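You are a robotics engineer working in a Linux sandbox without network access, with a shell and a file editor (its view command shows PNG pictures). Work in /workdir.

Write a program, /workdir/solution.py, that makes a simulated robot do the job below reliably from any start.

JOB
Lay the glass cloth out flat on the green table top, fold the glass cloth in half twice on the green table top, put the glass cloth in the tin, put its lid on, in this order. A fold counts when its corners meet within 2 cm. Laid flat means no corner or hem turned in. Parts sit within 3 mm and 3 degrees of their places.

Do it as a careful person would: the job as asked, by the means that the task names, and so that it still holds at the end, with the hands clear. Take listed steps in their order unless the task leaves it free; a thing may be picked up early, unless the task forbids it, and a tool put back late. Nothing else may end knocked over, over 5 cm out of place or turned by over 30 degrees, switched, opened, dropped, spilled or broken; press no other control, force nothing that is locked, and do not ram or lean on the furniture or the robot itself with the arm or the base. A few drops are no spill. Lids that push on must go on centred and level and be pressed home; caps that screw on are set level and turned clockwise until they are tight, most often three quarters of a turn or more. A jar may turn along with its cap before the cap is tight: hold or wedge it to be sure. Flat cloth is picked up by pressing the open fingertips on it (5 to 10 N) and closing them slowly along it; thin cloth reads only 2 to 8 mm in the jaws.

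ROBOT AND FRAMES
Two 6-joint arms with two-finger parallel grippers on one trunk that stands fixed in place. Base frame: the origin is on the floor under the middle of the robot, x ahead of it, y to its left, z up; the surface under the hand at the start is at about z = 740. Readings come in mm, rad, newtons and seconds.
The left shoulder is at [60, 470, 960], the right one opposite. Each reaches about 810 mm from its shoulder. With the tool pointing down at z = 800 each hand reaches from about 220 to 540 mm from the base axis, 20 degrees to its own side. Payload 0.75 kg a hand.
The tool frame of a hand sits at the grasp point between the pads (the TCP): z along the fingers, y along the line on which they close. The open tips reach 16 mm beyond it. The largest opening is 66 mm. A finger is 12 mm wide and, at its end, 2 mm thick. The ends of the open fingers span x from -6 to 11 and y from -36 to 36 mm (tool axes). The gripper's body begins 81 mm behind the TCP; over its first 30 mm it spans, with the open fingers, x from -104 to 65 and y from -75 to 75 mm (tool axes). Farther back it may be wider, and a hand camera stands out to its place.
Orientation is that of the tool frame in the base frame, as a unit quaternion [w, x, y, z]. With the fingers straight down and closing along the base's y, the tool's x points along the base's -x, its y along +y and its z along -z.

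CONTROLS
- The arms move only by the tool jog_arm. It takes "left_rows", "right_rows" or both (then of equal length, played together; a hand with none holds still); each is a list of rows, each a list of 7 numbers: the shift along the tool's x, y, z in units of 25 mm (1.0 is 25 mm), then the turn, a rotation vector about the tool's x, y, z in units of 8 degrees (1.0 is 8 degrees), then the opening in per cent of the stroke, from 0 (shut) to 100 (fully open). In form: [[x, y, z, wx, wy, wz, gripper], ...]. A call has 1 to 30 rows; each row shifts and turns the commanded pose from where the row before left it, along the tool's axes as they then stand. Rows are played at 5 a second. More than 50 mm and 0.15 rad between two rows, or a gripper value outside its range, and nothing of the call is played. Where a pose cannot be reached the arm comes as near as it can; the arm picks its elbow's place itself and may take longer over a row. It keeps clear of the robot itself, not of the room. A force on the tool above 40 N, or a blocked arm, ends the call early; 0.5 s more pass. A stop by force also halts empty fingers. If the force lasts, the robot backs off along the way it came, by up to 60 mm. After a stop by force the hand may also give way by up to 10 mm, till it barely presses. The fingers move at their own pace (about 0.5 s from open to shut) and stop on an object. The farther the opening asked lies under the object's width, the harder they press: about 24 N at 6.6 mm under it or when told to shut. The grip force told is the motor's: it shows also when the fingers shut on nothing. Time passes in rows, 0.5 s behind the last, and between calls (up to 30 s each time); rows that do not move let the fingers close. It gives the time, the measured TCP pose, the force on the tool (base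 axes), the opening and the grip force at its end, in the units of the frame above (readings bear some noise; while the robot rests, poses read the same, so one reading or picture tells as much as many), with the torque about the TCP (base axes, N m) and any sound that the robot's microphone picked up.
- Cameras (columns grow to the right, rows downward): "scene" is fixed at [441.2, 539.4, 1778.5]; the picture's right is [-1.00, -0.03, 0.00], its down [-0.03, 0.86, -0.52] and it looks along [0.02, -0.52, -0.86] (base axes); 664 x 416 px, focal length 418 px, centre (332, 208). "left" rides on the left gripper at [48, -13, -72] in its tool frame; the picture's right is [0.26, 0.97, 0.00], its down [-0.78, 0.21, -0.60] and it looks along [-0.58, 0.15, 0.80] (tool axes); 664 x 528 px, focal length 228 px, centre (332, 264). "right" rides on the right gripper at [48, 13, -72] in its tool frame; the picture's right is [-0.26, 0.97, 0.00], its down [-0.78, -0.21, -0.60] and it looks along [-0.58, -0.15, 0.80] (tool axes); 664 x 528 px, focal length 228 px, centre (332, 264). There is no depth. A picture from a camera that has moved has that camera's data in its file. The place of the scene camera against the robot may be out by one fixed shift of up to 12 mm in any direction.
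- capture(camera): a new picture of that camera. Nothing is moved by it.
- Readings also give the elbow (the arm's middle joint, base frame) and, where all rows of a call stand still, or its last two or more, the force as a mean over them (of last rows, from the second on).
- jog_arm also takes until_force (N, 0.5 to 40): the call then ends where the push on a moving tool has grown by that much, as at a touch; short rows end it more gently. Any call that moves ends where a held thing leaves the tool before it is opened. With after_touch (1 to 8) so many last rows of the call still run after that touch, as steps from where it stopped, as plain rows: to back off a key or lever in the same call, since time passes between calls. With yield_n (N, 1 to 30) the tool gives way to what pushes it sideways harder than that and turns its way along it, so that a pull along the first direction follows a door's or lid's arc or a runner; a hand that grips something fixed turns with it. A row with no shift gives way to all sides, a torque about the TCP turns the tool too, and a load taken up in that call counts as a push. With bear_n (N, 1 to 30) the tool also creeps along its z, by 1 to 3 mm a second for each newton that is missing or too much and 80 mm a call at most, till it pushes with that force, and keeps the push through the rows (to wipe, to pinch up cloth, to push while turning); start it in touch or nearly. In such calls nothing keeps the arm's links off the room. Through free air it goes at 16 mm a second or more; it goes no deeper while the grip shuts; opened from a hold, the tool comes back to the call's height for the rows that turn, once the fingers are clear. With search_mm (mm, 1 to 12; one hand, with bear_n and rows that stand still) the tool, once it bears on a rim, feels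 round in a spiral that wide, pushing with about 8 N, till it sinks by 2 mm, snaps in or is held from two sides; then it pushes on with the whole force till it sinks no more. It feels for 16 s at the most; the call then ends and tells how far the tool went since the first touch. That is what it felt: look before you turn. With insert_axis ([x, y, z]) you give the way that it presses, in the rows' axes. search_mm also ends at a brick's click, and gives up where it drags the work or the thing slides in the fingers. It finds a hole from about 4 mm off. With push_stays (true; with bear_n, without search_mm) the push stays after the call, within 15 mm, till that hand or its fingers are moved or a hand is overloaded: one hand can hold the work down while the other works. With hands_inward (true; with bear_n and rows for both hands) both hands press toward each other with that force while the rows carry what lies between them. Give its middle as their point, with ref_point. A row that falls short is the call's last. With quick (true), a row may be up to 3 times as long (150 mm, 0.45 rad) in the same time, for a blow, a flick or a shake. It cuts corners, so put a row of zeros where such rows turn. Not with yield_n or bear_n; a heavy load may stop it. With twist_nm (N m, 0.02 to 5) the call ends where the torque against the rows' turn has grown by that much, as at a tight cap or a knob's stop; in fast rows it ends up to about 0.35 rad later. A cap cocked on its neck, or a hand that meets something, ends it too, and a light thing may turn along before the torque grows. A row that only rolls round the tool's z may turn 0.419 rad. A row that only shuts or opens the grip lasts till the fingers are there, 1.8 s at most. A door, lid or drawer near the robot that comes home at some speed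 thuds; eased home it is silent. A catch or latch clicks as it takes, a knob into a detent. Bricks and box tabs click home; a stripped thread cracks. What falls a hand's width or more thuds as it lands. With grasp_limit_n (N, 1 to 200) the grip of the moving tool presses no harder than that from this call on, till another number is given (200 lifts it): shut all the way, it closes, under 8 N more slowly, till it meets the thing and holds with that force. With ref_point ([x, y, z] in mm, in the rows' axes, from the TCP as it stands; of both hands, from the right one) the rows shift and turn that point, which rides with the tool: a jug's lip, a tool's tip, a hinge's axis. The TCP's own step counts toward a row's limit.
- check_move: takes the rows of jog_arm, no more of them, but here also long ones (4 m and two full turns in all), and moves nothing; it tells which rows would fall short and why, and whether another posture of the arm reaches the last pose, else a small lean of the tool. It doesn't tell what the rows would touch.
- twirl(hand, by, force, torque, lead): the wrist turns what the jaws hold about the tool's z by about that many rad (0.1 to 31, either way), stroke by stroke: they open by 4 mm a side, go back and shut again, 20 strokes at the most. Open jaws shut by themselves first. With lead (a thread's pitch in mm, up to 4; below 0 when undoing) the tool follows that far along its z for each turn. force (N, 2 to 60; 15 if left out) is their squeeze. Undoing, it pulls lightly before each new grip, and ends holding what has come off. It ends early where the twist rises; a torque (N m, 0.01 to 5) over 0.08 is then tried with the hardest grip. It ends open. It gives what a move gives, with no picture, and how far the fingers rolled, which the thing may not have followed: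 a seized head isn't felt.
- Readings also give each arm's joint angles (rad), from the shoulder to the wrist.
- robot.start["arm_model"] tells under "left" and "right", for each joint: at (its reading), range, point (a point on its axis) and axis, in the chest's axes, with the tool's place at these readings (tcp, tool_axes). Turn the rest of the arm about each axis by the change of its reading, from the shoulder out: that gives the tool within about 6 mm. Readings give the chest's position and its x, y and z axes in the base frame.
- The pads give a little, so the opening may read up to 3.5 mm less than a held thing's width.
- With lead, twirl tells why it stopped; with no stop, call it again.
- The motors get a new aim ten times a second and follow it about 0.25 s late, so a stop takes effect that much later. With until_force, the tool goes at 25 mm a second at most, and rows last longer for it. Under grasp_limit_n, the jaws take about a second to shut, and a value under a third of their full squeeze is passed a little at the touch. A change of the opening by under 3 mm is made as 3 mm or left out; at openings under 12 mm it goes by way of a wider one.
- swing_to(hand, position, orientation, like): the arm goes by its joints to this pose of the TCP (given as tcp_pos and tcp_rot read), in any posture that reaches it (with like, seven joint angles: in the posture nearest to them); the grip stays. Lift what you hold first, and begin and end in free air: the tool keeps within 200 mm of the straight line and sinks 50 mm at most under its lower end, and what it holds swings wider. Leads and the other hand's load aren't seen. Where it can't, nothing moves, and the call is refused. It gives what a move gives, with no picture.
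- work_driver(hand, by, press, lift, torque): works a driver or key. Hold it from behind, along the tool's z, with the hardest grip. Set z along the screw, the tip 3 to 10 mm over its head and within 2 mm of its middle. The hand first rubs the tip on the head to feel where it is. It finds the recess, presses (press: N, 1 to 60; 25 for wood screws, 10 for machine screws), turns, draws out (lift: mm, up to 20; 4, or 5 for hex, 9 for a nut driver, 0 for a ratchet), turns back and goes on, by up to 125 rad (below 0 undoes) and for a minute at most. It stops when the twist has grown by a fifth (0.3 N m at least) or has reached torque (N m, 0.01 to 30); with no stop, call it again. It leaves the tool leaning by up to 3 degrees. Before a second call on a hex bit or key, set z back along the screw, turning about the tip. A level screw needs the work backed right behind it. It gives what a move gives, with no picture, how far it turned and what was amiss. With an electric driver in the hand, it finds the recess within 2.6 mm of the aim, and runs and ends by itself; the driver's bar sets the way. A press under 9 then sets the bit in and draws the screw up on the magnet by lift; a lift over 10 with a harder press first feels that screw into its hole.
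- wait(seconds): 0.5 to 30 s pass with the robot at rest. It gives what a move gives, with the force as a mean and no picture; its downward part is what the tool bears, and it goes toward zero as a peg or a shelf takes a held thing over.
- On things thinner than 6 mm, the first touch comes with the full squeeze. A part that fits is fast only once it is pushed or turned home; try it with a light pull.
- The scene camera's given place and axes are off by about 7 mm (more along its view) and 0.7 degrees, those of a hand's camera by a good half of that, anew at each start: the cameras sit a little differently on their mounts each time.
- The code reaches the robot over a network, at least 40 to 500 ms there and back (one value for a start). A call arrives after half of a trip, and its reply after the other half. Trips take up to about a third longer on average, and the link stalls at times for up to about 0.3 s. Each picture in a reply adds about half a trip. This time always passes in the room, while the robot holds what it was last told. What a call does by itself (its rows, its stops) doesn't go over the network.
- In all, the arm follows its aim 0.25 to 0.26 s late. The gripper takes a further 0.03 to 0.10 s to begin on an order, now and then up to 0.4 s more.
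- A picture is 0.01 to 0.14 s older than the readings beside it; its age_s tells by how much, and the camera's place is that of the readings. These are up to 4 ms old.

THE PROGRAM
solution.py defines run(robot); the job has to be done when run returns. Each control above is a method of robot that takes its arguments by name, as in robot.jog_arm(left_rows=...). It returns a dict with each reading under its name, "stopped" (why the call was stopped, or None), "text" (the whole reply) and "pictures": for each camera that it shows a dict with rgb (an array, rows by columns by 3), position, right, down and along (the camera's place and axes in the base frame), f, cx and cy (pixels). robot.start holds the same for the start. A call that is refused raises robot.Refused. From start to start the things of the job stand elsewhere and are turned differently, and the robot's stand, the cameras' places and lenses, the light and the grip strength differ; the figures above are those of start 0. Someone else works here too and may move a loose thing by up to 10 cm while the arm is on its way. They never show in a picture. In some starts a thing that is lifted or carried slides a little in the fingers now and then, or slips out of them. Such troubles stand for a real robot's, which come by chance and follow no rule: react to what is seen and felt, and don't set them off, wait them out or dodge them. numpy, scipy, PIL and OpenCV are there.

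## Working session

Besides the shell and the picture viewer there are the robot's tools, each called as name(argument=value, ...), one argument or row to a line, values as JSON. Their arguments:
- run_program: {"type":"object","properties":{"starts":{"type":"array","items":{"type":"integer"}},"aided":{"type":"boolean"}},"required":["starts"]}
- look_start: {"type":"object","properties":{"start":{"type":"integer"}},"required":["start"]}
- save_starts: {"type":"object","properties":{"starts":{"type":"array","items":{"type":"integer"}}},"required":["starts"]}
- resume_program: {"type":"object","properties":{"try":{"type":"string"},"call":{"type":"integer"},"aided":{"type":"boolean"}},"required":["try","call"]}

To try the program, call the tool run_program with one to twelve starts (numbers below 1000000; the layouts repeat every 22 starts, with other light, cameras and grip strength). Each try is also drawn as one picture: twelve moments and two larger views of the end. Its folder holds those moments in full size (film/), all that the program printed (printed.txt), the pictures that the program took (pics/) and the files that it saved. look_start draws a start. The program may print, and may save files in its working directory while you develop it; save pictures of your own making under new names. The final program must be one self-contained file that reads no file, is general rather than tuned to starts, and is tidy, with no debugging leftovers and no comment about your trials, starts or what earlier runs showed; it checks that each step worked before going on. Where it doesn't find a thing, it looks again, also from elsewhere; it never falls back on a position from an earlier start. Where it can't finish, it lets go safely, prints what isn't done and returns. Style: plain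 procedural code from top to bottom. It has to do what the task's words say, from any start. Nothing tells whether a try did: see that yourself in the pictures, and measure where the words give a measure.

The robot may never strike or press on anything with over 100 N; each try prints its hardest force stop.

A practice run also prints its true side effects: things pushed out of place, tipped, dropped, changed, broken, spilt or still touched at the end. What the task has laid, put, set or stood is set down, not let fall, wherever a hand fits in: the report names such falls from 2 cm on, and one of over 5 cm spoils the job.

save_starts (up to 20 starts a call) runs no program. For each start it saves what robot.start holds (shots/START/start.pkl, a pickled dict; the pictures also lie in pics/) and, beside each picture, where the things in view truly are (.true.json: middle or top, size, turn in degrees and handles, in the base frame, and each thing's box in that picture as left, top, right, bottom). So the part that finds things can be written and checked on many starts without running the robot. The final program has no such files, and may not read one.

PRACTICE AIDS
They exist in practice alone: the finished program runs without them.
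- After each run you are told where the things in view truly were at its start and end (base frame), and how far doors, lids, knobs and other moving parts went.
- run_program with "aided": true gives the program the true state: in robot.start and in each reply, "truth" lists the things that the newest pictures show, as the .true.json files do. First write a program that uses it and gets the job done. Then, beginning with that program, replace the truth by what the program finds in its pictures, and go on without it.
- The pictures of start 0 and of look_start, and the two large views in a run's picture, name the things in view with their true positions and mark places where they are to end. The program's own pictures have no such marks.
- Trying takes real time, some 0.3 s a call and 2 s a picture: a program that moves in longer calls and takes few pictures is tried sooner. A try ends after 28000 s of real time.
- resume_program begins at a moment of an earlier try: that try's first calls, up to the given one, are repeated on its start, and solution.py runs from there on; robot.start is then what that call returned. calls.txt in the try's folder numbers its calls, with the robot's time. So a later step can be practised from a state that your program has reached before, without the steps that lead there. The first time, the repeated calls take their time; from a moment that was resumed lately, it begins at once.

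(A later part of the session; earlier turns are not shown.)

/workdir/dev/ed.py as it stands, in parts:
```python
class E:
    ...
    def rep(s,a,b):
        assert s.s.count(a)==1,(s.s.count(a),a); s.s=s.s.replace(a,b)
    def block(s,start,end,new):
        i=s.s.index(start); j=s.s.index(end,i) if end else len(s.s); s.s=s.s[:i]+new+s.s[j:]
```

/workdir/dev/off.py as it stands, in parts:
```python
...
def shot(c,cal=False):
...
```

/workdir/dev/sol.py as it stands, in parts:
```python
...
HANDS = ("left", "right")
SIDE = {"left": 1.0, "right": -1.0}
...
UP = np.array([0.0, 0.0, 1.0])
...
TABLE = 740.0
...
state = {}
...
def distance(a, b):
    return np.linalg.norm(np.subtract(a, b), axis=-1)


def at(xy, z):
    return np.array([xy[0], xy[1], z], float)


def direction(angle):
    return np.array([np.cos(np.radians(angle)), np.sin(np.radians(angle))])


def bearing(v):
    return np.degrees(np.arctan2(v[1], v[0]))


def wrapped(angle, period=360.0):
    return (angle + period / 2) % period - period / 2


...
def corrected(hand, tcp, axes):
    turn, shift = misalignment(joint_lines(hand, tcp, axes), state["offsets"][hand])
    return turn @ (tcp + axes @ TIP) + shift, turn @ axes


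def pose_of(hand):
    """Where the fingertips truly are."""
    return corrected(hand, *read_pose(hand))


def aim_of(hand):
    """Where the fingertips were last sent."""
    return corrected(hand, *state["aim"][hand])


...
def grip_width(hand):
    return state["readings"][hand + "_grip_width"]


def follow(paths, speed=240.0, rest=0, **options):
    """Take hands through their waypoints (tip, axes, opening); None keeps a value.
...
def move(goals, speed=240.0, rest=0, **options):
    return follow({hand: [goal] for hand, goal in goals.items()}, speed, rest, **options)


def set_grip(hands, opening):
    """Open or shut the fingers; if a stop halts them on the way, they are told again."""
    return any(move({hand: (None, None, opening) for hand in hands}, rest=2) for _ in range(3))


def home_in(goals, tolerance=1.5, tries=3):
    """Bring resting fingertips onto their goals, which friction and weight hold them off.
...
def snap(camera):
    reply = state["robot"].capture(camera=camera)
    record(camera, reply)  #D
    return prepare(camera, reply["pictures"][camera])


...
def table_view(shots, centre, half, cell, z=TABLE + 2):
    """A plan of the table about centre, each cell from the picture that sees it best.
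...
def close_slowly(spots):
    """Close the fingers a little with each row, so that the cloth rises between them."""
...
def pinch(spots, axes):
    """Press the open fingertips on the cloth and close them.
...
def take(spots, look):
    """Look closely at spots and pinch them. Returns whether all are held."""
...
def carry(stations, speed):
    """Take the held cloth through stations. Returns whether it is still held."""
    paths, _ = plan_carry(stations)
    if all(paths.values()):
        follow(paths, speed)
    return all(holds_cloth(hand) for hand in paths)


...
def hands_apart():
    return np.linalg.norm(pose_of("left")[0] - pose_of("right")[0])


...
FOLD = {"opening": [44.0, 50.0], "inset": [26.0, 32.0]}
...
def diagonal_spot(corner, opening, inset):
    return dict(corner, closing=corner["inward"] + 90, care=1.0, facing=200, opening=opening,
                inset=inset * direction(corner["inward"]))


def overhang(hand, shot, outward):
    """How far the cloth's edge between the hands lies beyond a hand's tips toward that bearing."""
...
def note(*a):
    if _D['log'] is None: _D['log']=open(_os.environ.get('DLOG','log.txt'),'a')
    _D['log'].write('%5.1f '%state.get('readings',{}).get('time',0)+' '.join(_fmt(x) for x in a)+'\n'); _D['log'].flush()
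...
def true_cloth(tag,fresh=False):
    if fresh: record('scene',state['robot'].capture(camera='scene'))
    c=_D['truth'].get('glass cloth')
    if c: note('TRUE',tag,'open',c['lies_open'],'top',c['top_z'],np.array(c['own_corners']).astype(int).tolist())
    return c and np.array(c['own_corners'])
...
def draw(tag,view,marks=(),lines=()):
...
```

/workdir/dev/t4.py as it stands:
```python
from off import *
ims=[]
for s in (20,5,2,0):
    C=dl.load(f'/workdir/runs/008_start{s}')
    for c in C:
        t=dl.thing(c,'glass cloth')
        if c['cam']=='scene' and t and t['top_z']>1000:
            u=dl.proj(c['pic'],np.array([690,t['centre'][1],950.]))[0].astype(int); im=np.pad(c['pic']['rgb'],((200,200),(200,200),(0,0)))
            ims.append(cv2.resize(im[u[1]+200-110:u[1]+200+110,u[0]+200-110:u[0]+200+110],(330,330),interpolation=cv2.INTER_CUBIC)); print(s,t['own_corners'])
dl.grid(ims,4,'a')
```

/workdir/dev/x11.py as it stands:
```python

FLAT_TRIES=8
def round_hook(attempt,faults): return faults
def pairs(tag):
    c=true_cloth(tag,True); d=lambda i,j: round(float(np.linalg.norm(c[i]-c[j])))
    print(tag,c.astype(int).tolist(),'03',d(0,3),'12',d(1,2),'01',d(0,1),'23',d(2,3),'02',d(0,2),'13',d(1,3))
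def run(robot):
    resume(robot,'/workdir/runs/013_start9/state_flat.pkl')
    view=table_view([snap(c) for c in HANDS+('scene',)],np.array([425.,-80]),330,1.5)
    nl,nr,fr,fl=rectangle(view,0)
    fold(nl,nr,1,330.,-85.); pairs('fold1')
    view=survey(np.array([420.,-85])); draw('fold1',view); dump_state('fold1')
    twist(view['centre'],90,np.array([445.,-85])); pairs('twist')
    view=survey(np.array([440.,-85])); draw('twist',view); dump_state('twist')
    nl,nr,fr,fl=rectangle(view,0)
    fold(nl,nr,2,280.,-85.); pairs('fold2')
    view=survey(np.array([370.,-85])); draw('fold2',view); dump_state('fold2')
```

```bash
cd /workdir; cat dev/parts/p5*
```

```text
# ---------------------------------------------------------------- handling the cloth

NEAR_HEM = 258.0
CARRYING_ANGLES = np.mgrid[-120:121:10, -40:81:5, -40:41:10].reshape(3, -1)
CARRYING_AXES = tool_axes(*CARRYING_ANGLES)
PINCH = {"along": 13.0, "across": 9.0, "opening": 32.0, "release": 0, "pace": 4, "force": 5.0}


def survey(centre=None):
    """Look at the whole cloth with both hands; returns its plan."""
    for attempt in range(4):
        if centre is None:
            if attempt:
                park(HANDS)
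            view = table_view([snap("scene")], state["top"].mean(axis=0), 510, 3.0)
            if view["outline"] is None or view["area"] < 0.08 * CLOTH ** 2:
                continue
            centre = view["centre"]
        travel({hand: viewpoint(hand, at(centre + [0, SIDE[hand] * 125], TABLE), 370,
                                heading=-SIDE[hand] * 90, low=15) for hand in HANDS})
        view = table_view([snap(camera) for camera in HANDS + ("scene",)], centre, 330, 1.5)
        true_cloth("survey")  #D
        if view["outline"] is None or view["area"] < 0.12 * CLOTH ** 2:
            centre = None
        elif np.linalg.norm(view["centre"] - centre) > 70 and attempt < 3:
            centre = view["centre"]
        else:
            return view
    raise Unfinished("the cloth is nowhere to be seen")


def corner_spot(corner, toward, care):
    """How to pinch a corner whose hem runs about toward that bearing.

    A spot tells the place on the outline, the bearing along which the fingers close,
    the way from the place to the fingertips and how much the bearing matters.
    """
    turn = 45 * np.sign(wrapped(toward - corner["inward"]))
    along, across = corner["inward"] + turn, corner["inward"] - turn
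    return dict(corner, closing=along, care=care, opening=PINCH["opening"],
                inset=PINCH["along"] * direction(along) + PINCH["across"] * direction(across))


def as_hem(left, right):
    """Two corners as the ends of one hem: their spots by the hand that is to take each."""
    run = left["place"] - right["place"]
    care = 1.0 if np.linalg.norm(run) > 250 else 0.3
    return {"left": corner_spot(left, bearing(-run), care), "right": corner_spot(right, bearing(run), care)}


def plan_pinch(spots):
    """The tool axes with which the hands can pinch their spots together, or None."""
    turn, tilt = (grid.ravel() for grid in np.meshgrid(np.arange(-180, 180, 5), np.arange(-20, 41, 4)))
    tips, ways = {}, {}
    for hand, spot in spots.items():
        tips[hand] = at(spot["place"] + spot["inset"], TABLE)
        heading = spot["closing"] + 90 + turn
        costs = (tilt ** 2 / 30 + 0.3 * np.abs(tilt) + spot["care"] * np.abs(wrapped(turn, 180))
                 + spot.get("facing", 0) * (np.abs(wrapped(heading - spot["inward"])) > 90)
                 + 0.15 * np.maximum(np.abs(wrapped(heading - azimuth(hand, tips[hand]))) - 75, 0))
        ways[hand] = postures(hand, tips[hand], tool_axes(heading, tilt), costs, 10)
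    plan = keep_apart(tips, ways)
    return plan and plan[0]


def over(spot, axes):
    return at(spot["place"] + spot["inset"], TABLE + 75) - at(axes[:, 2], 0) * 60, axes, STROKE


def corner_below(hand, spot):
    """Find the corner of a spot again from close by. Returns the spot as seen, or None."""
    view = table_view([snap(hand)], spot["place"], 110, 0.7)
    costs = [(np.linalg.norm(c["place"] - spot["place"]) + 0.3 * c["angles"][:2].mean()
              + 0.3 * abs(wrapped(c["inward"] - spot["inward"])), k, c)
             for k, c in enumerate(corners_of(view, widest=160))
             if np.linalg.norm(c["place"] - spot["place"]) < 40
             and abs(wrapped(c["inward"] - spot["inward"])) < 60]
    draw("hover" + hand[0], view, [spot["place"]], [(c["place"], c["place"] + 20 * direction(c["inward"])) for _, _, c in sorted(costs)[:1]])  #D
    note("corner", hand, spot["place"], costs and min(costs)[2])  #D
    if costs:
        return dict(spot, place=min(costs)[2]["place"])
    return edge_below(hand, spot, view)


def edge_below(hand, spot, view=None):
    """Find the edge at a spot again from close by. Returns the spot as seen, or None."""
    view = view or table_view([snap(hand)], spot["place"], 110, 0.7)
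    if view["outline"] is None or not view["seen"].any():
        return None
    edge = view["outline"][view["seen"]]
    nearest = edge[np.argmin(np.linalg.norm(edge - spot["place"], axis=1))]
    draw("edge" + hand[0], view, [spot["place"], nearest])  #D
    note("edge", hand, spot["place"], nearest)  #D
    inward = direction(spot["inward"])
    if np.linalg.norm(nearest - spot["place"]) < 18:
        return dict(spot, place=spot["place"] + (nearest - spot["place"]) @ inward * inward)
    return None


def holds_cloth(hand):
    return 0.35 < grip_width(hand) < 14


def upward_force(hand):
    return state["readings"].get(hand + "_mean force", state["readings"][hand + "_force"])[2]


def press(places, force):
    """Lower the fingertips from just over the table until they push on it with that force."""
    free = {hand: upward_force(hand) for hand in places}
    spring = {hand: (np.linalg.norm(place - state["shoulder"][hand][:2]) / 430) ** 2
              for hand, place in places.items()}
    depths = {hand: force * (0.25 + spring[hand]) - 2 for hand in places}
    for _ in range(4):
        move({hand: (at(places[hand], TABLE - depths[hand]), None, None) for hand in places},
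             speed=50, rest=3)
        weak = [hand for hand in places if upward_force(hand) - free[hand] < force]
        note("pressed", {hand: (pose_of(hand)[0] - at(place, TABLE), upward_force(hand) - free[hand]) for hand, place in places.items()})  #D
        if not weak:
            break
        depths.update({hand: depths[hand] + 2 + 2 * spring[hand] for hand in weak})


def close_slowly(spots):
    """Close the fingers a little with each row, so that the cloth rises between them."""
    if PINCH["pace"]:  #D
        count = int(max(spot["opening"] for spot in spots.values()) - 12) // PINCH["pace"]
        follow({hand: [(aim_of(hand)[0] - 0.15 * step * UP, None, opening)
                       for step, opening in enumerate(np.linspace(spot["opening"], 13, count + 1)[1:], 1)]
                for hand, spot in spots.items()})
    set_grip(spots, 0)


def pinch(spots, axes):
    """Press the open fingertips on the cloth and close them.

    A first descent shows how far the arms trail; the second comes the same way and allows for it.
    """
    def descend(places, **options):
        follow({hand: [(at(place + 9 * direction(azimuth(hand, place) + 90), TABLE + 38),
                        axes[hand], spots[hand]["opening"]),
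                       (at(place, TABLE + 20), None, None), (at(place, TABLE + 9), None, None)]
                for hand, place in places.items()}, speed=130, **options)

    aims = {hand: spot["place"] + spot["inset"] for hand, spot in spots.items()}
    descend(aims)
    places = {hand: 2 * aim - pose_of(hand)[0][:2] for hand, aim in aims.items()}
    descend(places, rest=3)
    note("landing", {hand: pose_of(hand)[0] - at(aim, TABLE) for hand, aim in aims.items()})  #D
    press(places, PINCH["force"])
    state["pressed"].update({hand: snap(hand) for hand in aims})
    close_slowly(spots)
    move({hand: (at(place, TABLE + 12), None, None) for hand, place in places.items()}, speed=60)


def take(spots, look):
    """Look closely at spots and pinch them. Returns whether all are held."""
    axes = plan_pinch(spots)
    if not axes or not travel({hand: over(spots[hand], axes[hand]) for hand in spots}, height=865.0):
        return False
    spots = {hand: look(hand, spot) for hand, spot in spots.items()}
    if not all(spots.values()):
        return False
    if not all(within_reach(hand, at(spot["place"] + spot["inset"], TABLE), axes[hand])
               for hand, spot in spots.items()):
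        axes = plan_pinch(spots)
        if not axes:
            return False
    pinch(spots, axes)
    for _ in range(2):
        empty = [hand for hand in spots if not holds_cloth(hand)]
        if not empty:
            break
        note("EMPTY", empty)  #D
        move({hand: over(spots[hand], axes[hand]) for hand in empty})
        for hand in empty:
            spot = look(hand, spots[hand]) or spots[hand]
            spots[hand] = dict(spot, opening=spot["opening"] + 12,
                               inset=spot["inset"] + 5 * direction(spot["inward"]))
        pinch({hand: spots[hand] for hand in empty}, axes)
    if all(holds_cloth(hand) for hand in spots):
        return True
    let_go(spots)
    return False


def let_go(hands, floor=TABLE):
    """Open the fingers just over the table and draw them up out of the cloth."""
    move({hand: (at(aim_of(hand)[0], floor + 4 + 17 * abs(aim_of(hand)[1][2, 1])), None, None)
          for hand in hands}, speed=100)
    set_grip(hands, 34)
    tips = {hand: at(aim_of(hand)[0], floor + 90) for hand in hands}
    room = {hand: 40 * unit(tips[hand] - tips.get(OTHER[hand], tips[hand])) for hand in hands}
    follow({hand: [(drawn_in(hand, tip, aim_of(hand)[1]), None, None)
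                   for tip in (tips[hand] - 40 * UP, tips[hand] + room[hand] * (hands_apart() < 220))]
            for hand in hands}, speed=150)


def plan_carry(stations, start=None):
    """Paths through stations (tips by hand) that twist the held cloth least, and their cost.

    Stations out of reach are left out; the cost is then endless.
    """
    def run_of(tips):
        return bearing(tips["left"] - tips["right"]) if len(tips) == 2 else 0.0

    poses = dict(start or {hand: aim_of(hand) for hand in stations[0]})
    paths, total = {hand: [] for hand in poses}, 0.0
    first_run = run_of({hand: tip for hand, (tip, _) in poses.items()})
    grip = {hand: heading_of(axes) - first_run for hand, (_, axes) in poses.items()}
    for tips in stations:
        ways = {}
        for hand, (last_tip, last_axes) in poses.items():
            wanted = grip[hand] + run_of(tips)
            candidates = about_z(wanted) @ CARRYING_AXES
            costs = (0.4 * angle_between(candidates, tool_axes(wanted)) + [0.35, 0, 0.25] @ np.abs(CARRYING_ANGLES)
                     + 0.25 * angle_between(candidates, last_axes))
            unwinding = np.abs(wrist_roll(hand, tips[hand], candidates) - wrist_roll(hand, last_tip, last_axes))
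            ways[hand] = postures(hand, tips[hand], candidates, np.where(unwinding < 130, costs, np.inf))
        plan = keep_apart(tips, ways)
        total += plan[1] if plan else np.inf
        if plan:
            for hand in poses:
                poses[hand] = tips[hand], plan[0][hand]
                paths[hand].append((*poses[hand], None))
    return paths, total


def carry(stations, speed):
    """Take the held cloth through stations. Returns whether it is still held."""
    paths, _ = plan_carry(stations)
    if all(paths.values()):
        follow(paths, speed)
    return all(holds_cloth(hand) for hand in paths)


def dragging(ends, back, drop, floor=TABLE):
    """Stations on which cloth that hangs down by drop is dragged out from ends + back to ends."""
    return [{hand: at(end[:2] + share * np.asarray(back), floor + 7 + rise * drop)
             for hand, end in ends.items()} for share, rise in
            ((1.0, 1.11), (0.98, 1.02), (0.75, 0.82), (0.5, 0.55), (0.25, 0.24), (0.1, 0.07), (0.03, 0.01), (0, 0))]


def abreast(x, z, span):
    """Tips for both hands holding a hem crosswise, z over the table."""
    return {hand: np.array([x, state["middle"] + SIDE[hand] * span / 2, TABLE + z]) for hand in HANDS}


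def hands_apart():
    return np.linalg.norm(pose_of("left")[0] - pose_of("right")[0])


# ---------------------------------------------------------------- laying it flat

def flatness_faults(view):
    """What keeps the cloth from counting as flat; empty if nothing does."""
    corners = sorted(corners_of(view, widest=125), key=lambda corner: corner["index"])
    if len(corners) != 4:
        return "%d corners show" % len(corners)
    outline, faults = view["outline"], set()
    for corner, following in zip(corners, corners[1:] + corners[:1]):
        hem = following["place"] - corner["place"]
        stretch = np.roll(outline, -corner["index"], axis=0)
        stretch = stretch[:(following["index"] - corner["index"]) % len(outline)]
        bulge = (stretch - corner["place"]) @ unit([hem[1], -hem[0]])
        note("hem", corner["place"], np.linalg.norm(hem), bulge.min(), bulge.max(), corner["angles"])  #D
        if abs(np.linalg.norm(hem) - CLOTH) > 20 or np.abs(bulge).max() > 12:
            faults.add("a hem is short or bent")
        if corner["angles"][1] > 104:
            faults.add("a corner is blunt")
    return ", ".join(faults)


def bluntness(corner):
    return np.maximum(corner["angles"] - 95, 0).mean()


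def likely_hems(view, luck, hung):
    """The pairs of corners that most likely end one hem, the best first.

    In a heap the corners nearest the robot lie free. After the cloth has been laid,
    the corners that hung down (far: 1, near: -1) are cleaner than those that were held.
    """
    corners, around = corners_of(view), len(view["outline"])
    heaped = view["area"] < 0.45 * CLOTH ** 2
    for corner in corners:
        ahead = corner["place"][0] - view["centre"][0]
        corner["doubt"] = luck() + (0.5 * bluntness(corner) + 0.4 * ahead if heaped else
                                    bluntness(corner) - 0.025 * ahead * hung)
    options = []
    for left in corners:
        for right in corners:
            gap = left["place"] - right["place"]
            apart = abs(wrapped(left["index"] - right["index"], around)) / around
            askew = abs(wrapped(bearing(gap) - 90))
            if 60 < np.linalg.norm(gap) < CLOTH + 25 and askew < 115:
                options.append((left["doubt"] + right["doubt"] + 0.2 * askew
                                + 200 * max(abs(apart - 0.23) - 0.05, 0), as_hem(left, right)))
    options.sort(key=lambda option: option[0])
    note("options", [(o[0], o[1]["left"]["place"], o[1]["right"]["place"]) for o in options[:3]])  #D
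    draw("survey", view, [c["place"] for c in corners], [(o[1]["left"]["place"], o[1]["right"]["place"]) for o in options[:1]])  #D
    return [hem for _, hem in options[:5]]


def length_of(hem):
    return np.linalg.norm(hem["left"]["place"] - hem["right"]["place"])


def pull_corner(pulls):
    """Do the cheapest of the pulls (cost, corner, where to) that a hand can."""
    for _, corner, end in sorted(pulls, key=lambda pull: pull[0]):
        if (end[0] < NEAR_HEM + 25 or square_distance(end, state["tin"]) < TIN_HALF + 35
                or square_distance(end, state["lid"]) < LID_HALF + 25):
            continue
        spot = dict(corner, closing=corner["inward"] + 90, care=0.3, opening=44.0,
                    inset=22 * direction(corner["inward"]))
        for hand in sorted(HANDS, key=lambda hand: -SIDE[hand] * (corner["place"][1] + end[1])):
            axes, stations = plan_pinch({hand: spot}), [{hand: at(end, TABLE + 20)}]
            if axes and plan_carry(stations, {hand: over(spot, axes[hand])[:2]})[1] < np.inf:
                note("pull", hand, corner["place"], end)  #D
                park([OTHER[hand]])
                if take({hand: spot}, corner_below):
                    carry([{hand: aim_of(hand)[0] + 35 * UP}] + stations, 120)
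                    let_go([hand])
                return
    raise Unfinished("the cloth is out of reach")


def part_corners(view, hem):
    """Draw one end of a hem away from the other, so that there is room for both hands."""
    pulls = []
    for hand, corner in hem.items():
        for angle in range(0, 360, 20):
            for length in (90, 130):
                end = corner["place"] + length * direction(angle)
                gain = (np.linalg.norm(end - hem[OTHER[hand]]["place"])
                        + 0.3 * np.linalg.norm(end - view["centre"]))
                remote = np.linalg.norm(end - [330.0, state["middle"] / 2])
                pulls.append((bluntness(corner) - gain + 0.3 * remote, corner, end))
    pull_corner(pulls)


def fetch_cloth(view, luck):
    """Draw the cloth by one corner toward where both hands reach it."""
    way = np.array([410.0, state["middle"] / 2]) - view["centre"]
    way = way if np.linalg.norm(way) > 40 else 90 * direction(180 + 10 * luck())
    pull_corner([(0.3 * bluntness(corner) - (corner["place"] - view["centre"]) @ unit(way) + luck(),
                  corner, np.maximum(corner["place"] + way + 25 * unit(way), [NEAR_HEM + 30, -np.inf]))
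                 for corner in corners_of(view, widest=165)])


def stretch_hem():
    """Lift the cloth clear of the table and part the hands until its hem is just taut."""
    tips = {hand: aim_of(hand)[0] for hand in HANDS}
    span = min(hands_apart() - 12, CLOTH - 75)
    middle = (tips["left"] + tips["right"]) / 2
    lifted = {hand: middle + span / 2 * unit(tips[hand] - middle) + 80 * UP for hand in HANDS}
    held = carry([lifted, abreast(440, 200, span), abreast(440, 400, span)], 220)
    while held and span < CLOTH + 50:
        span += 24 if span < CLOTH - 90 else 12
        held = carry([abreast(440, 400, span)], 120)
        note("span", span, hands_apart(), span - hands_apart())  #D
        if span - hands_apart() > 14:
            return hands_apart() + 2
    return span


def lay_out(span, inward, short):
    """Drag the hanging cloth onto the table, toward the robot or away from it, and let go.

    Laid short, its far hem ends up nearer the robot. Returns about where its centre lies.
    """
    near = NEAR_HEM + PINCH["across"]
    if inward:
        runs = [(x, near) for x in range(520 if short else 700, 400, -20)]
    else:
        runs = [(near - 10, x) for x in range(615, 400, -15)]
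    for start, end in runs:
        stations = dragging(abreast(end, 0, span), [start - end, 0], CLOTH)
        if plan_carry([stations[0], stations[-1]])[1] < 260:
            break
    note("lay", start, end)  #D
    carry(stations[:1], 200)
    true_cloth("hang", True)  #D
    carry(stations[1:], 200)
    let_go(HANDS)
    return np.array([end + (1 if inward else -1) * min(abs(start - end), CLOTH) / 2, state["middle"]])


def lay_flat():
    """Hang the cloth by a hem and drag it out, until it lies flat. Returns its plan."""
    generator = np.random.default_rng(0)
    centre, hung = None, 0
    for attempt in range(FLAT_TRIES):
        def luck():
            return generator.normal(0, 0.5 * attempt)

        view = survey(centre)
        faults = flatness_faults(view)
        note("ROUND", attempt, "area", view["area"] / CLOTH ** 2, faults)  #D
        faults = round_hook(attempt, faults)  #D
        if not faults:
            draw("flat", view)  #D
            return view
        hems, centre = likely_hems(view, luck, hung), view["centre"]
        hem = next((hem for hem in hems if plan_pinch(hem)), None)
        spread = view["area"] > 0.6 * CLOTH ** 2
        if hems and length_of(hems[0]) < 150 and abs(centre[1] - state["middle"] / 2) < 170:
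            part_corners(view, hems[0])
        elif hem is None or not spread and hem is not hems[0]:
            fetch_cloth(view, luck)
            centre, hung = None, 0
        elif take(hem, corner_below):
            run = hem["left"]["place"] - hem["right"]["place"]
            inward = not spread or (centre - hem["right"]["place"]) @ [run[1], -run[0]] > 0
            span = stretch_hem()
            if not all(holds_cloth(hand) for hand in HANDS):  #D
                note("SLIPPED")  #D
            centre, hung = lay_out(span, inward, hem is not hems[0]), 1 if inward else -1
    raise Unfinished("the cloth does not come to lie flat")
```

```bash
cd /workdir; cat dev/parts/p6*; cat dev/parts/p7*; cat dev/lg.sh dev/cp.py dev/build.sh
```

```text
# ---------------------------------------------------------------- folding

FOLD = {"opening": [44.0, 50.0], "inset": [26.0, 32.0]}


def rectangle(view, angle):
    """The corners of a rectangle of cloth whose far side lies toward about that bearing.

    They are the near left, near right, far right and far left one.
    """
    outline = view["outline"]
    places = np.array([outline[np.argmax(outline @ direction(angle + turn))] for turn in (135, 225, 315, 45)])
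    inward = unit(np.roll(places, 1, axis=0) - places) + unit(np.roll(places, -1, axis=0) - places)
    return [{"place": place, "inward": bearing(way)} for place, way in zip(places, inward)]


def diagonal_spot(corner, opening, inset):
    return dict(corner, closing=corner["inward"] + 90, care=1.0, facing=200, opening=opening,
                inset=inset * direction(corner["inward"]))


def overhang(hand, shot, outward):
    """How far the cloth's edge between the hands lies beyond a hand's tips toward that bearing."""
    tip = corrected(hand, shot["tcp"], shot["tool"])[0][:2]
    view = table_view([shot], tip, 100, 0.7)
    if view["outline"] is None:
        return None
    beyond, inboard = ((view["outline"][view["seen"]] - tip) @ direction(outward + turn)
                       for turn in (0, SIDE[hand] * 90))
    edge = beyond[(beyond > -15) & (inboard > 8) & (inboard < 45)]
    draw("over" + hand[0], view, [tip] + ([tip + np.median(edge) * direction(outward) + 26 * direction(outward + SIDE[hand] * 90)] if len(edge) else []))  #D
    return np.median(edge) if len(edge) > 12 else None


def lay_double(span, near, y, held_by):
    """Drag half of the hanging cloth out and bring the held edge back onto the free one."""
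    def row(x, z):
        return {hand: np.array([x[hand] if isinstance(x, dict) else x, y + SIDE[hand] * span / 2, TABLE + z])
                for hand in HANDS}

    carry([row(near, 385)], 220)
    carry([row(near + 7, 355), row(near + 95, 285), row(near + 210, 175)], 200)
    true_cloth("out", True)  #D
    carry([row(near + 175, 175), row(near + 125, 125), row(near + 80, 72)], 140)
    free = {hand: overhang(hand, snap(hand), 180) for hand in HANDS}
    true_cloth("mid", True)  #D
    ends = {hand: pose_of(hand)[0][0] - free[hand] + held_by[hand] for hand in HANDS}
    note("free", free, "held", held_by, "ends", ends)  #D
    carry([row({hand: x + ahead for hand, x in ends.items()}, z) for ahead, z in ((15, 38), (0, 16))], 100)
    home_in({hand: np.array([ends[hand], pose_of(hand)[0][1]]) for hand in HANDS}, 2.5, 2)
    short = {hand: (overhang(hand, snap(hand), 180) or 0) - held_by[hand] for hand in HANDS}
    true_cloth("end", True)  #D
    note("short", short)  #D


def fold(left, right, layers, near, y):
    grip = FOLD["opening"][layers - 1], FOLD["inset"][layers - 1]
    spots = {"left": diagonal_spot(left, *grip), "right": diagonal_spot(right, *grip)}
    outward = bearing(left["place"] - right["place"]) + 90
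    if not take(spots, corner_below):
        return False
    held_by = {hand: overhang(hand, state["pressed"][hand], outward) for hand in HANDS}
    true_cloth("taken", True); [snap(hand) for hand in HANDS]  #D
    span = hands_apart()
    tips = {hand: pose_of(hand)[0][:2] for hand in HANDS}
    middle = (tips["left"] + tips["right"]) / 2
    stations = []
    for share, z in ((0, 60), (0.1, 200), (0.3, 330), (0.65, 390), (1, 390)):
        centre = middle + share * ([near + 30, y] - middle) - (1 - share) * z / 4 * direction(outward)
        run = direction(90 + (1 - share) * wrapped(outward - 180))
        stations.append({hand: at(centre + SIDE[hand] * (span - 6 * (z < 100)) / 2 * run, TABLE + z) for hand in HANDS})
    carry(stations, 180)
    true_cloth("hang", True); [snap(hand) for hand in HANDS]  #D
    lay_double(span + 4, near, y, held_by)
    let_go(HANDS, TABLE + 2 * layers)
    true_cloth("free", True); [snap(hand) for hand in HANDS]  #D


def twist(centre, angle, goal):
    """Press the open fingertips on the cloth's centre and slide it to goal, turning it by angle."""
    hand = "left" if centre[1] + goal[1] > 0 else "right"
    shares = np.linspace(0, 1, 5)
    places = [centre + share * (goal - centre) for share in shares]
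    headings = azimuth(hand, centre) + (shares - 0.5) * angle
    tilt = max(least_tilt(hand, at(place, TABLE), heading, margin=8) for place, heading in zip(places, headings))
    park([OTHER[hand]])
    travel({hand: (at(centre, TABLE + 50), tool_axes(headings[0], tilt), STROKE)}, height=865.0)
    move({hand: (at(centre, TABLE + 12), None, None)}, speed=100, rest=3)
    press({hand: centre}, 5.0)
    height = aim_of(hand)[0][2]
    snap(hand)  #D
    follow({hand: [(at(place, height), tool_axes(heading, tilt), None)
                   for place, heading in zip(places[1:], headings[1:])]}, speed=60)
    snap(hand)  #D
    move({hand: (at(goal, TABLE + 80), None, None)}, speed=120)

# ---------------------------------------------------------------- into the tin

TIN_FLOOR = 744.0
PAD = {"opening": 54.0, "inset": 48.0}


def put_in_tin(view):
    """Pinch all layers where the corners meet and drag the folded cloth out along the tin's diagonal."""
    corners = rectangle(view, -5)
    inward = bearing(corners[2] - corners[0])
    spot = {"place": corners[0], "inward": inward, "closing": inward, "care": 1.5,
            "opening": PAD["opening"], "inset": PAD["inset"] * direction(inward)}
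    park(["left"])
    measure_tin(state["tin"])
    if not take({"right": spot}, corner_below):
        return False
    tip, axes = aim_of("right")
    drop = CLOTH / np.sqrt(2) - PAD["inset"]
    high = TIN_RIM + drop + 45
    carry([{"right": at(tip[:2] + shift * direction(inward), z)}
           for shift, z in ((5, TABLE + 50), (40, TABLE + 150), (50, high))], 110)
    true_cloth("pad hang", True); snap("right")  #D
    ways = state["tin"][2] + 45 + 90 * np.arange(4)
    grip = heading_of(axes) - inward - 180
    way = min(ways, key=lambda way: abs(wrapped(way + grip - azimuth("right", state["tin"])))
              + 0.3 * abs(wrapped(way - inward - 180)))
    end = state["tin"][:2] + (drop - CLOTH / np.sqrt(8) + 6) * direction(way)
    stations = dragging({"right": end}, -(drop + 18) * direction(way), drop, TIN_FLOOR + 3)
    move({"right": (at(stations[0]["right"], high), tool_axes(way + grip), None)}, speed=130, rest=3)
    true_cloth("over tin", True); snap("right")  #D
    held = carry(stations, 110)
    true_cloth("in tin held", True)  #D
    let_go(["right"], TIN_FLOOR + 4)
    return held


# ---------------------------------------------------------------- putting the lid on

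SEATED = 41.0


def put_lid_on():
    park(["right"])
    meeting = np.array([345.0, max(0.0, beside_tin() + LID_HALF + 22), 0.0])
    lid = shift_lid("left", state["lid"], [meeting])
    park(["left"])
    heading = 45.0
    travel({"right": (at(state["tin"], KNOB_TOP + SEATED + 75), tool_axes(heading), STROKE)}, height=900.0)
    found = find(snap("right"), "tin", state["tin"])
    true_thing("tin")  #D
    tin = found[0] if found else state["tin"]
    lid = take_knob("right", lid)
    found = find(snap("right"), "lid", lid)
    true_thing("tin lid")  #D
    tip, axes = lid_carried_to("right", lid, [tin])
    note("lid", lid, found and found[0], "tin", tin, "tip", tip)  #D
    follow({"right": [(aim_of("right")[0] + 85 * UP, None, None), (tip + 80 * UP, axes, None),
                      (tip + (SEATED + 18) * UP, None, None)]}, speed=150)
    home_in({"right": tip + (SEATED + 14) * UP}, tolerance=1.0, tries=4)
    snap("right"); true_thing("tin lid"); true_thing("tin")  #D
    move({"right": (aim_of("right")[0] - 22 * UP, None, None)}, speed=25, rest=3)
    snap("right"); true_thing("tin lid"); true_thing("tin")  #D
    move({"right": (aim_of("right")[0] - 20 * UP, None, None)}, speed=25, rest=3)
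    snap("right"); true_thing("tin lid"); true_thing("tin")  #D
    move({"right": (aim_of("right")[0] + 20 * UP, None, None)}, speed=50)
    set_grip(["right"], STROKE)
    move({"right": (tip + (SEATED + 90) * UP, None, None)})
    snap("right"); true_thing("tin lid"); true_thing("tin")  #D
    travel({"right": viewpoint("right", at(tin, TIN_RIM), 380)})
    snap("right"); snap("scene")  #D
#!/bin/bash
# lg.sh run starts... : compact log
r=$1; shift
for s in "$@"; do echo "== $s"; grep -E "${G:-ROUND|EMPTY|SLIP|LOST|UNFIN|FOLD|pull|TRUE (hang|fold)|corner .*\(\)$}" runs/${r}_start$s/log.txt | cut -c1-${W:-130}; done
# cp.py out cols scale run:start:time+cam[:...]  first picture of that camera at or after the time
import sys; sys.path.insert(0,'/workdir/dev')
import dl,cv2,numpy as np
ims=[]; sc=float(sys.argv[3])
for a in sys.argv[4:]:
    run,s,*ts=a.split(':'); caps=dl.load('/workdir/runs/%s_start%s'%(run,s))
    for t in ts:
        h={'l':'left','r':'right','s':'scene'}[t[-1]]
        c=[c for c in caps if c['cam']==h and c['read']['time']>=float(t[:-1])-.06][0]; im=c['pic']['rgb']
        im=cv2.resize(im[30:300,200:540],(664,528),interpolation=cv2.INTER_CUBIC) if h=='scene' else im
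        im=cv2.resize(im,None,fx=sc,fy=sc,interpolation=cv2.INTER_AREA)
        cv2.putText(im,'%s %.0f%s'%(s,c['read']['time'],h[0]),(2,12),0,.45,(255,255,0),1); ims.append(im)
dl.grid(ims,int(sys.argv[2]),sys.argv[1])
#!/bin/bash
# build.sh [final|extra.py]
cd /workdir
if [ "$1" = final ]; then cat dev/parts/p*.py | grep -v '#D$' > solution.py
else cat dev/parts/p*.py dev/dbg.py $1 > solution.py; fi
cp solution.py dev/sol.py; python3 -c "import ast;ast.parse(open('solution.py').read())"
```

```bash
cd /workdir; ls runs/026_start9 runs/026_start9/pics; grep -v '  \. ' runs/026_start9/log.txt | cut -c1-200; cat dev/m.py; cat dev/dl.py
```

```text
runs/026_start9:
calls.txt
caps.pkl
d001_hoverl.png
d002_hoverr.png
d003_overl.png
d004_overr.png
d005_overl.png
d006_overr.png
film
film.png
log.txt
pics
printed.txt
solution.py

runs/026_start9/pics:
180_scene.json
180_scene.png
181_left.json
181_left.png
182_right.json
182_right.png
183_scene.json
183_scene.png
187_left.json
187_left.png
188_right.json
188_right.png
193_left.json
193_left.png
194_right.json
194_right.png
198_scene.json
198_scene.png
199_left.json
199_left.png
200_right.json
200_right.png
202_scene.json
202_scene.png
203_left.json
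203_left.png
204_right.json
204_right.png
207_scene.json
207_scene.png
209_left.json
209_left.png
210_right.json
210_right.png
211_scene.json
211_scene.png
228.4 corner left [242.4 86.5] place=[247.4 91.5] inward=-43.1 index=296 angles=[97.5 93.6 93.3]
228.4 corner right [246.9 -255.5] place=[251.2 -256.8] inward=46.0 index=397 angles=[113.2 103.4 95.4]
233.5 landing left=[-0.32 3.3 3.6] right=[-3.2 -1.56 5.3]
235.4 pressed left=([2.68 0.34 3.2] 16.4) right=([-2.96 -0.39 2.50] 20.6)
239.6 LOST stopped in row 8 (right hand): the held thing left the tool; the commanded pose is now the measured one ((left [270.8 68.4 757.5] [269.3 72.7 748.4]) (right [274.5 -229.3 759.1] [274.9 -232
247.1 TRUE taken open 0.89 top 773.0 ((246 86 747) (262 -238 773) (592 -259 746) (581 96 750))
252.5 TRUE hang open 0.11 top 1147.0 ((344 81 1114) (344 -238 1147) (362 -257 813) (386 87 823))
257.6 TRUE out open 0.52 top 927.0 ((512 83 899) (519 -237 927) (377 -258 744) (383 94 743))
260.6 TRUE mid open 0.47 top 821.0 ((387 84 801) (395 -240 821) (378 -258 744) (384 94 743))
import sys,cv2,numpy as np,glob
# montage: out cols scale files...
out,cols,sc=sys.argv[1],int(sys.argv[2]),float(sys.argv[3])
ims=[]
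for f in sys.argv[4:]:
    crop=None
    if '@' in f: f,c=f.split('@'); crop=[int(x) for x in c.split(',')]
    im=cv2.imread(f)
    if crop: im=im[crop[1]:crop[3],crop[0]:crop[2]]
    im=cv2.resize(im,None,fx=sc,fy=sc,interpolation=cv2.INTER_AREA if sc<1 else cv2.INTER_CUBIC)
    cv2.putText(im,f.split('/')[-1][:-4],(3,12),0,.42,(0,255,255),1)
    ims.append(im)
H=max(i.shape[0] for i in ims);W=max(i.shape[1] for i in ims)
rows=(len(ims)+cols-1)//cols
M=np.zeros((rows*H,cols*W,3),np.uint8)
for k,im in enumerate(ims): M[k//cols*H:k//cols*H+im.shape[0],k%cols*W:k%cols*W+im.shape[1]]=im
cv2.imwrite('/workdir/view/'+out+'.png',M)
import pickle,glob,cv2,numpy as np,json,os
from scipy.spatial.transform import Rotation as Rot
def load(run):
    caps=pickle.load(open(run+'/caps.pkl','rb'))
    fs=sorted(f for f in glob.glob(run+'/pics/*.png') if not os.path.basename(f).startswith('000_'))
    if [f.split('_')[-1][:-4] for f in fs[:len(caps)]]!=[c['cam'] for c in caps]: fs=fs[len(fs)-len(caps):]
    for c,f in zip(caps,fs):
        assert f.endswith(c['cam']+'.png'),(f,c['cam'])
        c['pic']['rgb']=cv2.imread(f)[...,::-1].copy(); c['file']=f
    return caps
def camR(p): return np.array([p['right'],p['down'],p['along']]).T
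def proj(p,X):
    q=(np.atleast_2d(X)-p['position'])@camR(p); return q[:,:2]/q[:,2:]*p['f']+[p['cx'],p['cy']]
def thing(c,name):
    for t in c['truth']:
        if t['name']==name and 'centre' in t: return t
def grid(ims,cols,out):
    H=max(i.shape[0] for i in ims);W=max(i.shape[1] for i in ims)
    M=np.zeros(((len(ims)+cols-1)//cols*H,cols*W,3),np.uint8)
    for k,im in enumerate(ims): M[k//cols*H:k//cols*H+im.shape[0],k%cols*W:k%cols*W+im.shape[1]]=im
    cv2.imwrite('/workdir/view/'+out+'.png',M[...,::-1])
def rough_cloth(rgb):
    f=cv2.GaussianBlur(rgb.astype(np.float32),(0,0),0.8)+4
    L=np.log(f); g=L[...,1]-(L[...,0]+L[...,2])/2; b=L[...,2]-L[...,0]
    gm=np.median(g[g>0.18]); v=np.median(f[...,1][g>0.18])
    return ((g<gm*.5)&(b<0.3)&(f.max(2)>0.5*v)).astype(np.uint8)
```

```bash
cd /workdir; R=runs/026_start9; python3 dev/m.py a 3 1 $R/d00*.png; python3 dev/m.py b 3 0.6 $R/pics/193_left.png $R/pics/194_right.png $R/pics/199_left.png $R/pics/200_right.png $R/pics/209_left.png $R/pics/210_right.png; grep '  \. ' $R/log.txt | cut -c1-130
```

```text
226.2   . l [265.9 66.5 820.2] lag [4.8 -1.98 5.2] hd -44 tl 1 ro -0 F [0.20 -1.00 1.10] g 65.8 w14
226.2   . r [272.2 -236.2 820.3] lag [7.0 0.74 5.3] hd 46 tl 1 ro -0 F [1.30 0.00 2.00] g 65.5 w14
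231.2   . l [266.8 75.9 744.4] lag [0.60 2.49 -4.6] hd -44 tl -0 ro 0 F [0.70 -0.40 1.40] g 43.7 w26
231.2   . r [267.6 -239.1 746.9] lag [-1.79 -0.87 -2.15] hd 46 tl -0 ro -0 F [0.20 1.20 1.50] g 43.7 w26
233.5   . l [265.8 76.8 743.6] lag [0.27 5.8 -5.4] hd -44 tl -1 ro 0 F [0.20 2.60 5.6] g 43.7 w35
233.5   . r [266.2 -239.8 745.3] lag [-4.9 -2.43 -3.7] hd 46 tl -1 ro 0 F [-1.50 -1.00 1.80] g 43.7 w35
235.4   . l [268.3 71.3 743.2] lag [2.68 0.34 7.9] hd -44 tl 0 ro -0 F [-2.30 6.3 21.0] g 43.7 w43
235.4   . r [268.2 -237.8 742.5] lag [-2.96 -0.39 4.4] hd 46 tl -0 ro 0 F [-5.1 -5.6 23.1] g 43.4 w43
239.6   . l [267.2 66.5 743.2] lag [0.00 0.00 0.00] hd -44 tl 1 ro -0 F [-1.60 0.90 2.60] g 11.5 w66
239.6   . r [270.9 -234.1 742.8] lag [0.00 0.00 0.00] hd 46 tl 0 ro 0 F [-1.50 -0.10 4.1] g 11.5 w66
245.9   . l [267.7 64.7 743.7] lag [0.52 -1.82 0.51] hd -44 tl 1 ro -1 F [1.50 -1.00 0.20] g 3.4 w88
245.9   . r [271.9 -232.0 742.9] lag [0.94 2.12 0.12] hd 46 tl 1 ro 0 F [0.50 2.10 1.20] g 2.90 w88
247.1   . l [266.3 67.0 748.2] lag [0.70 -3.9 -3.8] hd -44 tl 1 ro -1 F [2.60 -6.8 -3.0] g 3.4 w92
247.1   . r [271.8 -231.9 750.7] lag [0.58 5.5 -1.32] hd 46 tl 1 ro 0 F [2.30 6.3 -2.60] g 2.90 w92
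252.5   . l [362.9 63.2 1123.4] lag [2.94 -1.29 -6.6] hd -45 tl 19 ro -0 F [5.4 -7.2 4.5] g 3.4 w118
252.5   . r [358.0 -235.4 1129.7] lag [-1.99 -0.88 -0.29] hd 45 tl -0 ro 0 F [-4.6 -1.00 -4.0] g 2.90 w118
255.1   . l [333.2 64.7 1116.8] lag [3.2 -1.84 -8.2] hd -45 tl 15 ro -0 F [4.9 -6.9 3.2] g 3.4 w131
255.1   . r [331.9 -235.3 1123.2] lag [1.87 1.18 -1.82] hd 45 tl -0 ro 0 F [3.6 4.1 3.8] g 2.90 w131
257.6   . l [531.0 64.2 909.6] lag [-9.0 -2.28 -5.4] hd -45 tl 20 ro -1 F [-7.4 4.4 -0.20] g 3.4 w141
257.6   . r [532.1 -233.0 910.2] lag [-7.9 3.5 -4.8] hd 45 tl -1 ro 1 F [-6.5 -1.20 -1.40] g 2.90 w141
260.6   . l [406.3 64.4 802.5] lag [-3.7 -2.10 -9.5] hd -45 tl -1 ro -1 F [6.0 -7.5 -1.90] g 3.4 w153
260.6   . r [410.5 -234.4 805.3] lag [0.45 2.09 -6.7] hd 45 tl -0 ro 1 F [4.6 4.3 -1.60] g 2.90 w153
```

View /workdir/view/a.png

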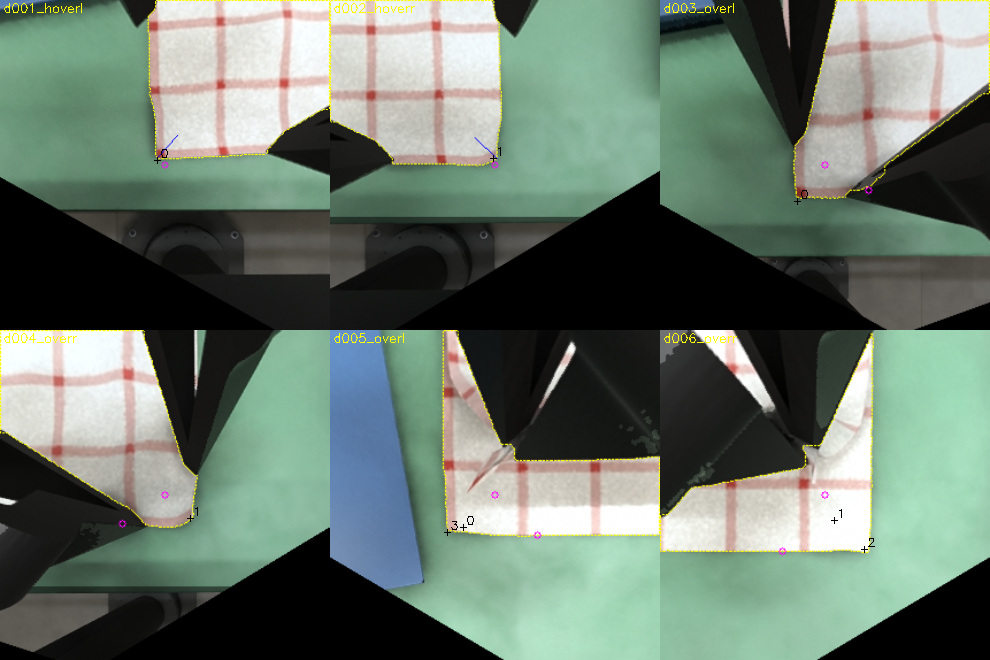

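View /workdir/view/b.png

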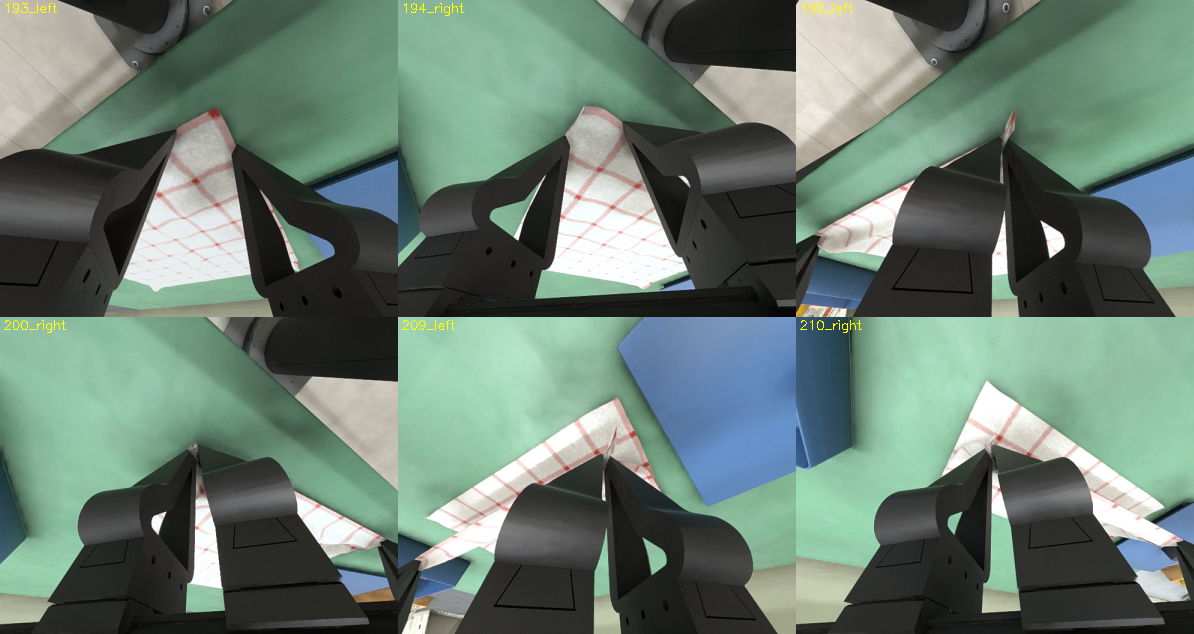

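```bash
cd /workdir; cat dev/ed.py; cat > /tmp/e.py <<'EOF'
from ed import E
with E('p6') as e:
    e.block('def overhang','def twist','''def overhang(hand, shot, outward):
    """How far the corner by a hand lies beyond its tips: toward that bearing and away from the other hand."""
    tip = corrected(hand, shot["tcp"], shot["tool"])[0][:2]
    view = table_view([shot], tip, 110, 0.7)
    if view["outline"] is None or view["seen"].sum() < 15:
        return None
    ways = np.array([direction(outward), direction(outward - SIDE[hand] * 90)])
    edge = (view["outline"][view["seen"]] - tip) @ ways.T
    reach = np.percentile(edge[distance(edge, edge[np.argmax(edge.sum(axis=1))]) < 35], 92, axis=0)
    draw("over" + hand[0], view, [tip, tip + reach @ ways])  #D
    return reach


def lay_double(span, near, y, held_by):
    """Drag half of the hanging cloth out and bring the held corners back onto the free ones."""
    def row(x, z):
        return {hand: np.array([x[hand] if isinstance(x, dict) else x, y + SIDE[hand] * span / 2, TABLE + z])
                for hand in HANDS}

    carry([row(near, 385)], 220)
    carry([row(near + 7, 355), row(near + 95, 285), row(near + 210, 175)], 200)
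    true_cloth("out", True)  #D
    carry([row(near + 180, 175), row(near + 135, 125), row(near + 95, 72)], 140)
    free = {hand: overhang(hand, snap(hand), 180) for hand in HANDS}
    true_cloth("mid", True)  #D
    ends = {hand: pose_of(hand)[0][:2] + (free[hand] - held_by[hand]) * [-1, SIDE[hand]] for hand in HANDS}
    y = (ends["left"][1] + ends["right"][1]) / 2
    note("free", free, "held", held_by, "ends", ends)  #D
    carry([row({hand: end[0] + ahead for hand, end in ends.items()}, z) for ahead, z in ((15, 38), (0, 16))], 100)
    aside = y - (pose_of("left")[0][1] + pose_of("right")[0][1]) / 2
    home_in({hand: np.array([ends[hand][0], pose_of(hand)[0][1] + aside]) for hand in HANDS}, 2.5, 2)
    short = {hand: overhang(hand, snap(hand), 180) - held_by[hand] for hand in HANDS}
    true_cloth("end", True)  #D
    note("short", short)  #D


def unpinch(hands, opening, floor):
    """Set the fingertips down and open them there, which draws the pinched cloth flat again."""
    places = {hand: aim_of(hand)[0][:2] for hand in hands}
    move({hand: (at(place, floor - 3), None, None) for hand, place in places.items()}, speed=60, rest=2)
    true_cloth("down", True)  #D
    for _ in range(3):
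        if follow({hand: [(at(place, floor - 3), None, width) for width in np.linspace(12, opening, 5)]
                   for hand, place in places.items()}, rest=2):
            break
    true_cloth("opened", True); [snap(hand) for hand in hands]  #D
    move({hand: (at(place, floor + 90), None, None) for hand, place in places.items()}, speed=150)


def fold(left, right, layers, near, y):
    grip = FOLD["opening"][layers - 1], FOLD["inset"][layers - 1]
    spots = {"left": diagonal_spot(left, *grip), "right": diagonal_spot(right, *grip)}
    outward = bearing(left["place"] - right["place"]) + 90
    if not take(spots, corner_below):
        return False
    held_by = {hand: overhang(hand, state["pressed"][hand], outward) for hand in HANDS}
    true_cloth("taken", True); [snap(hand) for hand in HANDS]  #D
    span = hands_apart()
    tips = {hand: pose_of(hand)[0][:2] for hand in HANDS}
    middle = (tips["left"] + tips["right"]) / 2
    stations = []
    for share, z in ((0, 60), (0.1, 200), (0.3, 330), (0.65, 390), (1, 390)):
        centre = middle + share * ([near + 30, y] - middle) - (1 - share) * z / 4 * direction(outward)
        run = direction(90 + (1 - share) * wrapped(outward - 180))
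        stations.append({hand: at(centre + SIDE[hand] * (span - 6 * (z < 100)) / 2 * run, TABLE + z) for hand in HANDS})
    carry(stations, 180)
    true_cloth("hang", True)  #D
    lay_double(span + 4, near, y, held_by)
    unpinch(HANDS, grip[0], TABLE + 2 * layers)
    true_cloth("free", True); [snap(hand) for hand in HANDS]  #D


''')
with E('p5') as e:
    e.block('def close_slowly','def pinch(','''def close_slowly(spots):
    """Close the fingers a little with each row, so that the cloth rises between them."""
    tips = {hand: aim_of(hand)[0] for hand in spots}
    count = int(max(spot["opening"] for spot in spots.values()) - 12) // 4
    for _ in range(3):
        paths = {hand: [(tips[hand] - 0.15 * step * UP, None, min(opening, grip_width(hand)))
                        for step, opening in enumerate(np.linspace(spot["opening"], 13, count + 1)[1:], 1)]
                 for hand, spot in spots.items()}
        if follow(paths) or all(grip_width(hand) < 16 for hand in spots):
            break
    set_grip(spots, 0)


''')
    e.rep('''"opening": 32.0, "release": 0, "pace": 4, "force": 5.0}''','''"opening": 32.0, "force": 5.0}''')
EOF
PYTHONPATH=dev python3 /tmp/e.py; dev/build.sh dev/x11.py; cat /tmp/t4.py | head -40; grep -n "pressed\|^ *2[0-9][0-9].[0-9]\|jog" runs/026_start9/calls.txt | tail -22 | cut -c1-120
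```

```text
class E:
    def __init__(s,name): s.p='/workdir/dev/'+(name if '/' in name or '.' in name else 'parts/%s.py'%name); s.s=open(s.p).read()
    def __enter__(s): return s
    def __exit__(s,t,*a):
        if t is None: open(s.p,'w').write(s.s)
    def rep(s,a,b):
        assert s.s.count(a)==1,(s.s.count(a),a); s.s=s.s.replace(a,b)
    def block(s,start,end,new):
        i=s.s.index(start); j=s.s.index(end,i) if end else len(s.s); s.s=s.s[:i]+new+s.s[j:]
import sys,os,time; sys.path.insert(0,'/workdir/dev')
import fake, sol as S, numpy as np
from fake import *
op,ol,oc=S.pinch,S.let_go,S.carry
def pin(spots,axes):
    op(spots,axes); f.report('pinch')
def lg(h,*a):
    f.report('end'); ol(h,*a)
def ca(st,sp):
    c=S.plan_carry(st)[1]; r=oc(st,sp); f.report('c %.0f'%c); return r
S.pinch,S.let_go,S.carry=pin,lg,ca; S.measure_tin=lambda *a:None
S.overhang=lambda h,s,o:20. if s is None and S.pose_of(h)[0][2]<770 else 65.
for y0,m in ((-35,0),(-135,-88),(165,138)):
    f=setup(y0); S.state['pressed']={}; t=time.time(); print('==',y0)
    S.state['lid']=np.array([590.,y0+370,0])
    nl,nr,fr,fl=S.rectangle(rect(258,604,m-173,m+173),0); S.fold(nl,nr,1,330.,m)
    S.twist(np.array([420.,m]),90,np.array([445.,m])); f.report('twist')
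    nl,nr,fr,fl=S.rectangle(rect(272,618,m-88,m+88),0)
    S.fold(nl,nr,2,280.,m)
133:133 196.3 s jog_arm
134:134 197.5 s jog_arm
135:135 198.8 s jog_arm
136:136 200.1 s jog_arm
137:137 202.9 s jog_arm
139:139 208.9 s jog_arm
140:140 209.9 s jog_arm
141:141 211.6 s jog_arm
142:142 213.1 s jog_arm
143:143 214.3 s jog_arm
147:147 220.1 s jog_arm
154:154 226.2 s jog_arm
159:159 231.2 s jog_arm
160:160 233.5 s jog_arm
161:161 235.4 s jog_arm
164:164 239.6 s jog_arm
165:165 245.9 s jog_arm
166:166 247.1 s jog_arm
170:170 252.5 s jog_arm
174:174 255.1 s jog_arm
175:175 257.6 s jog_arm
177:177 260.6 s jog_arm
```

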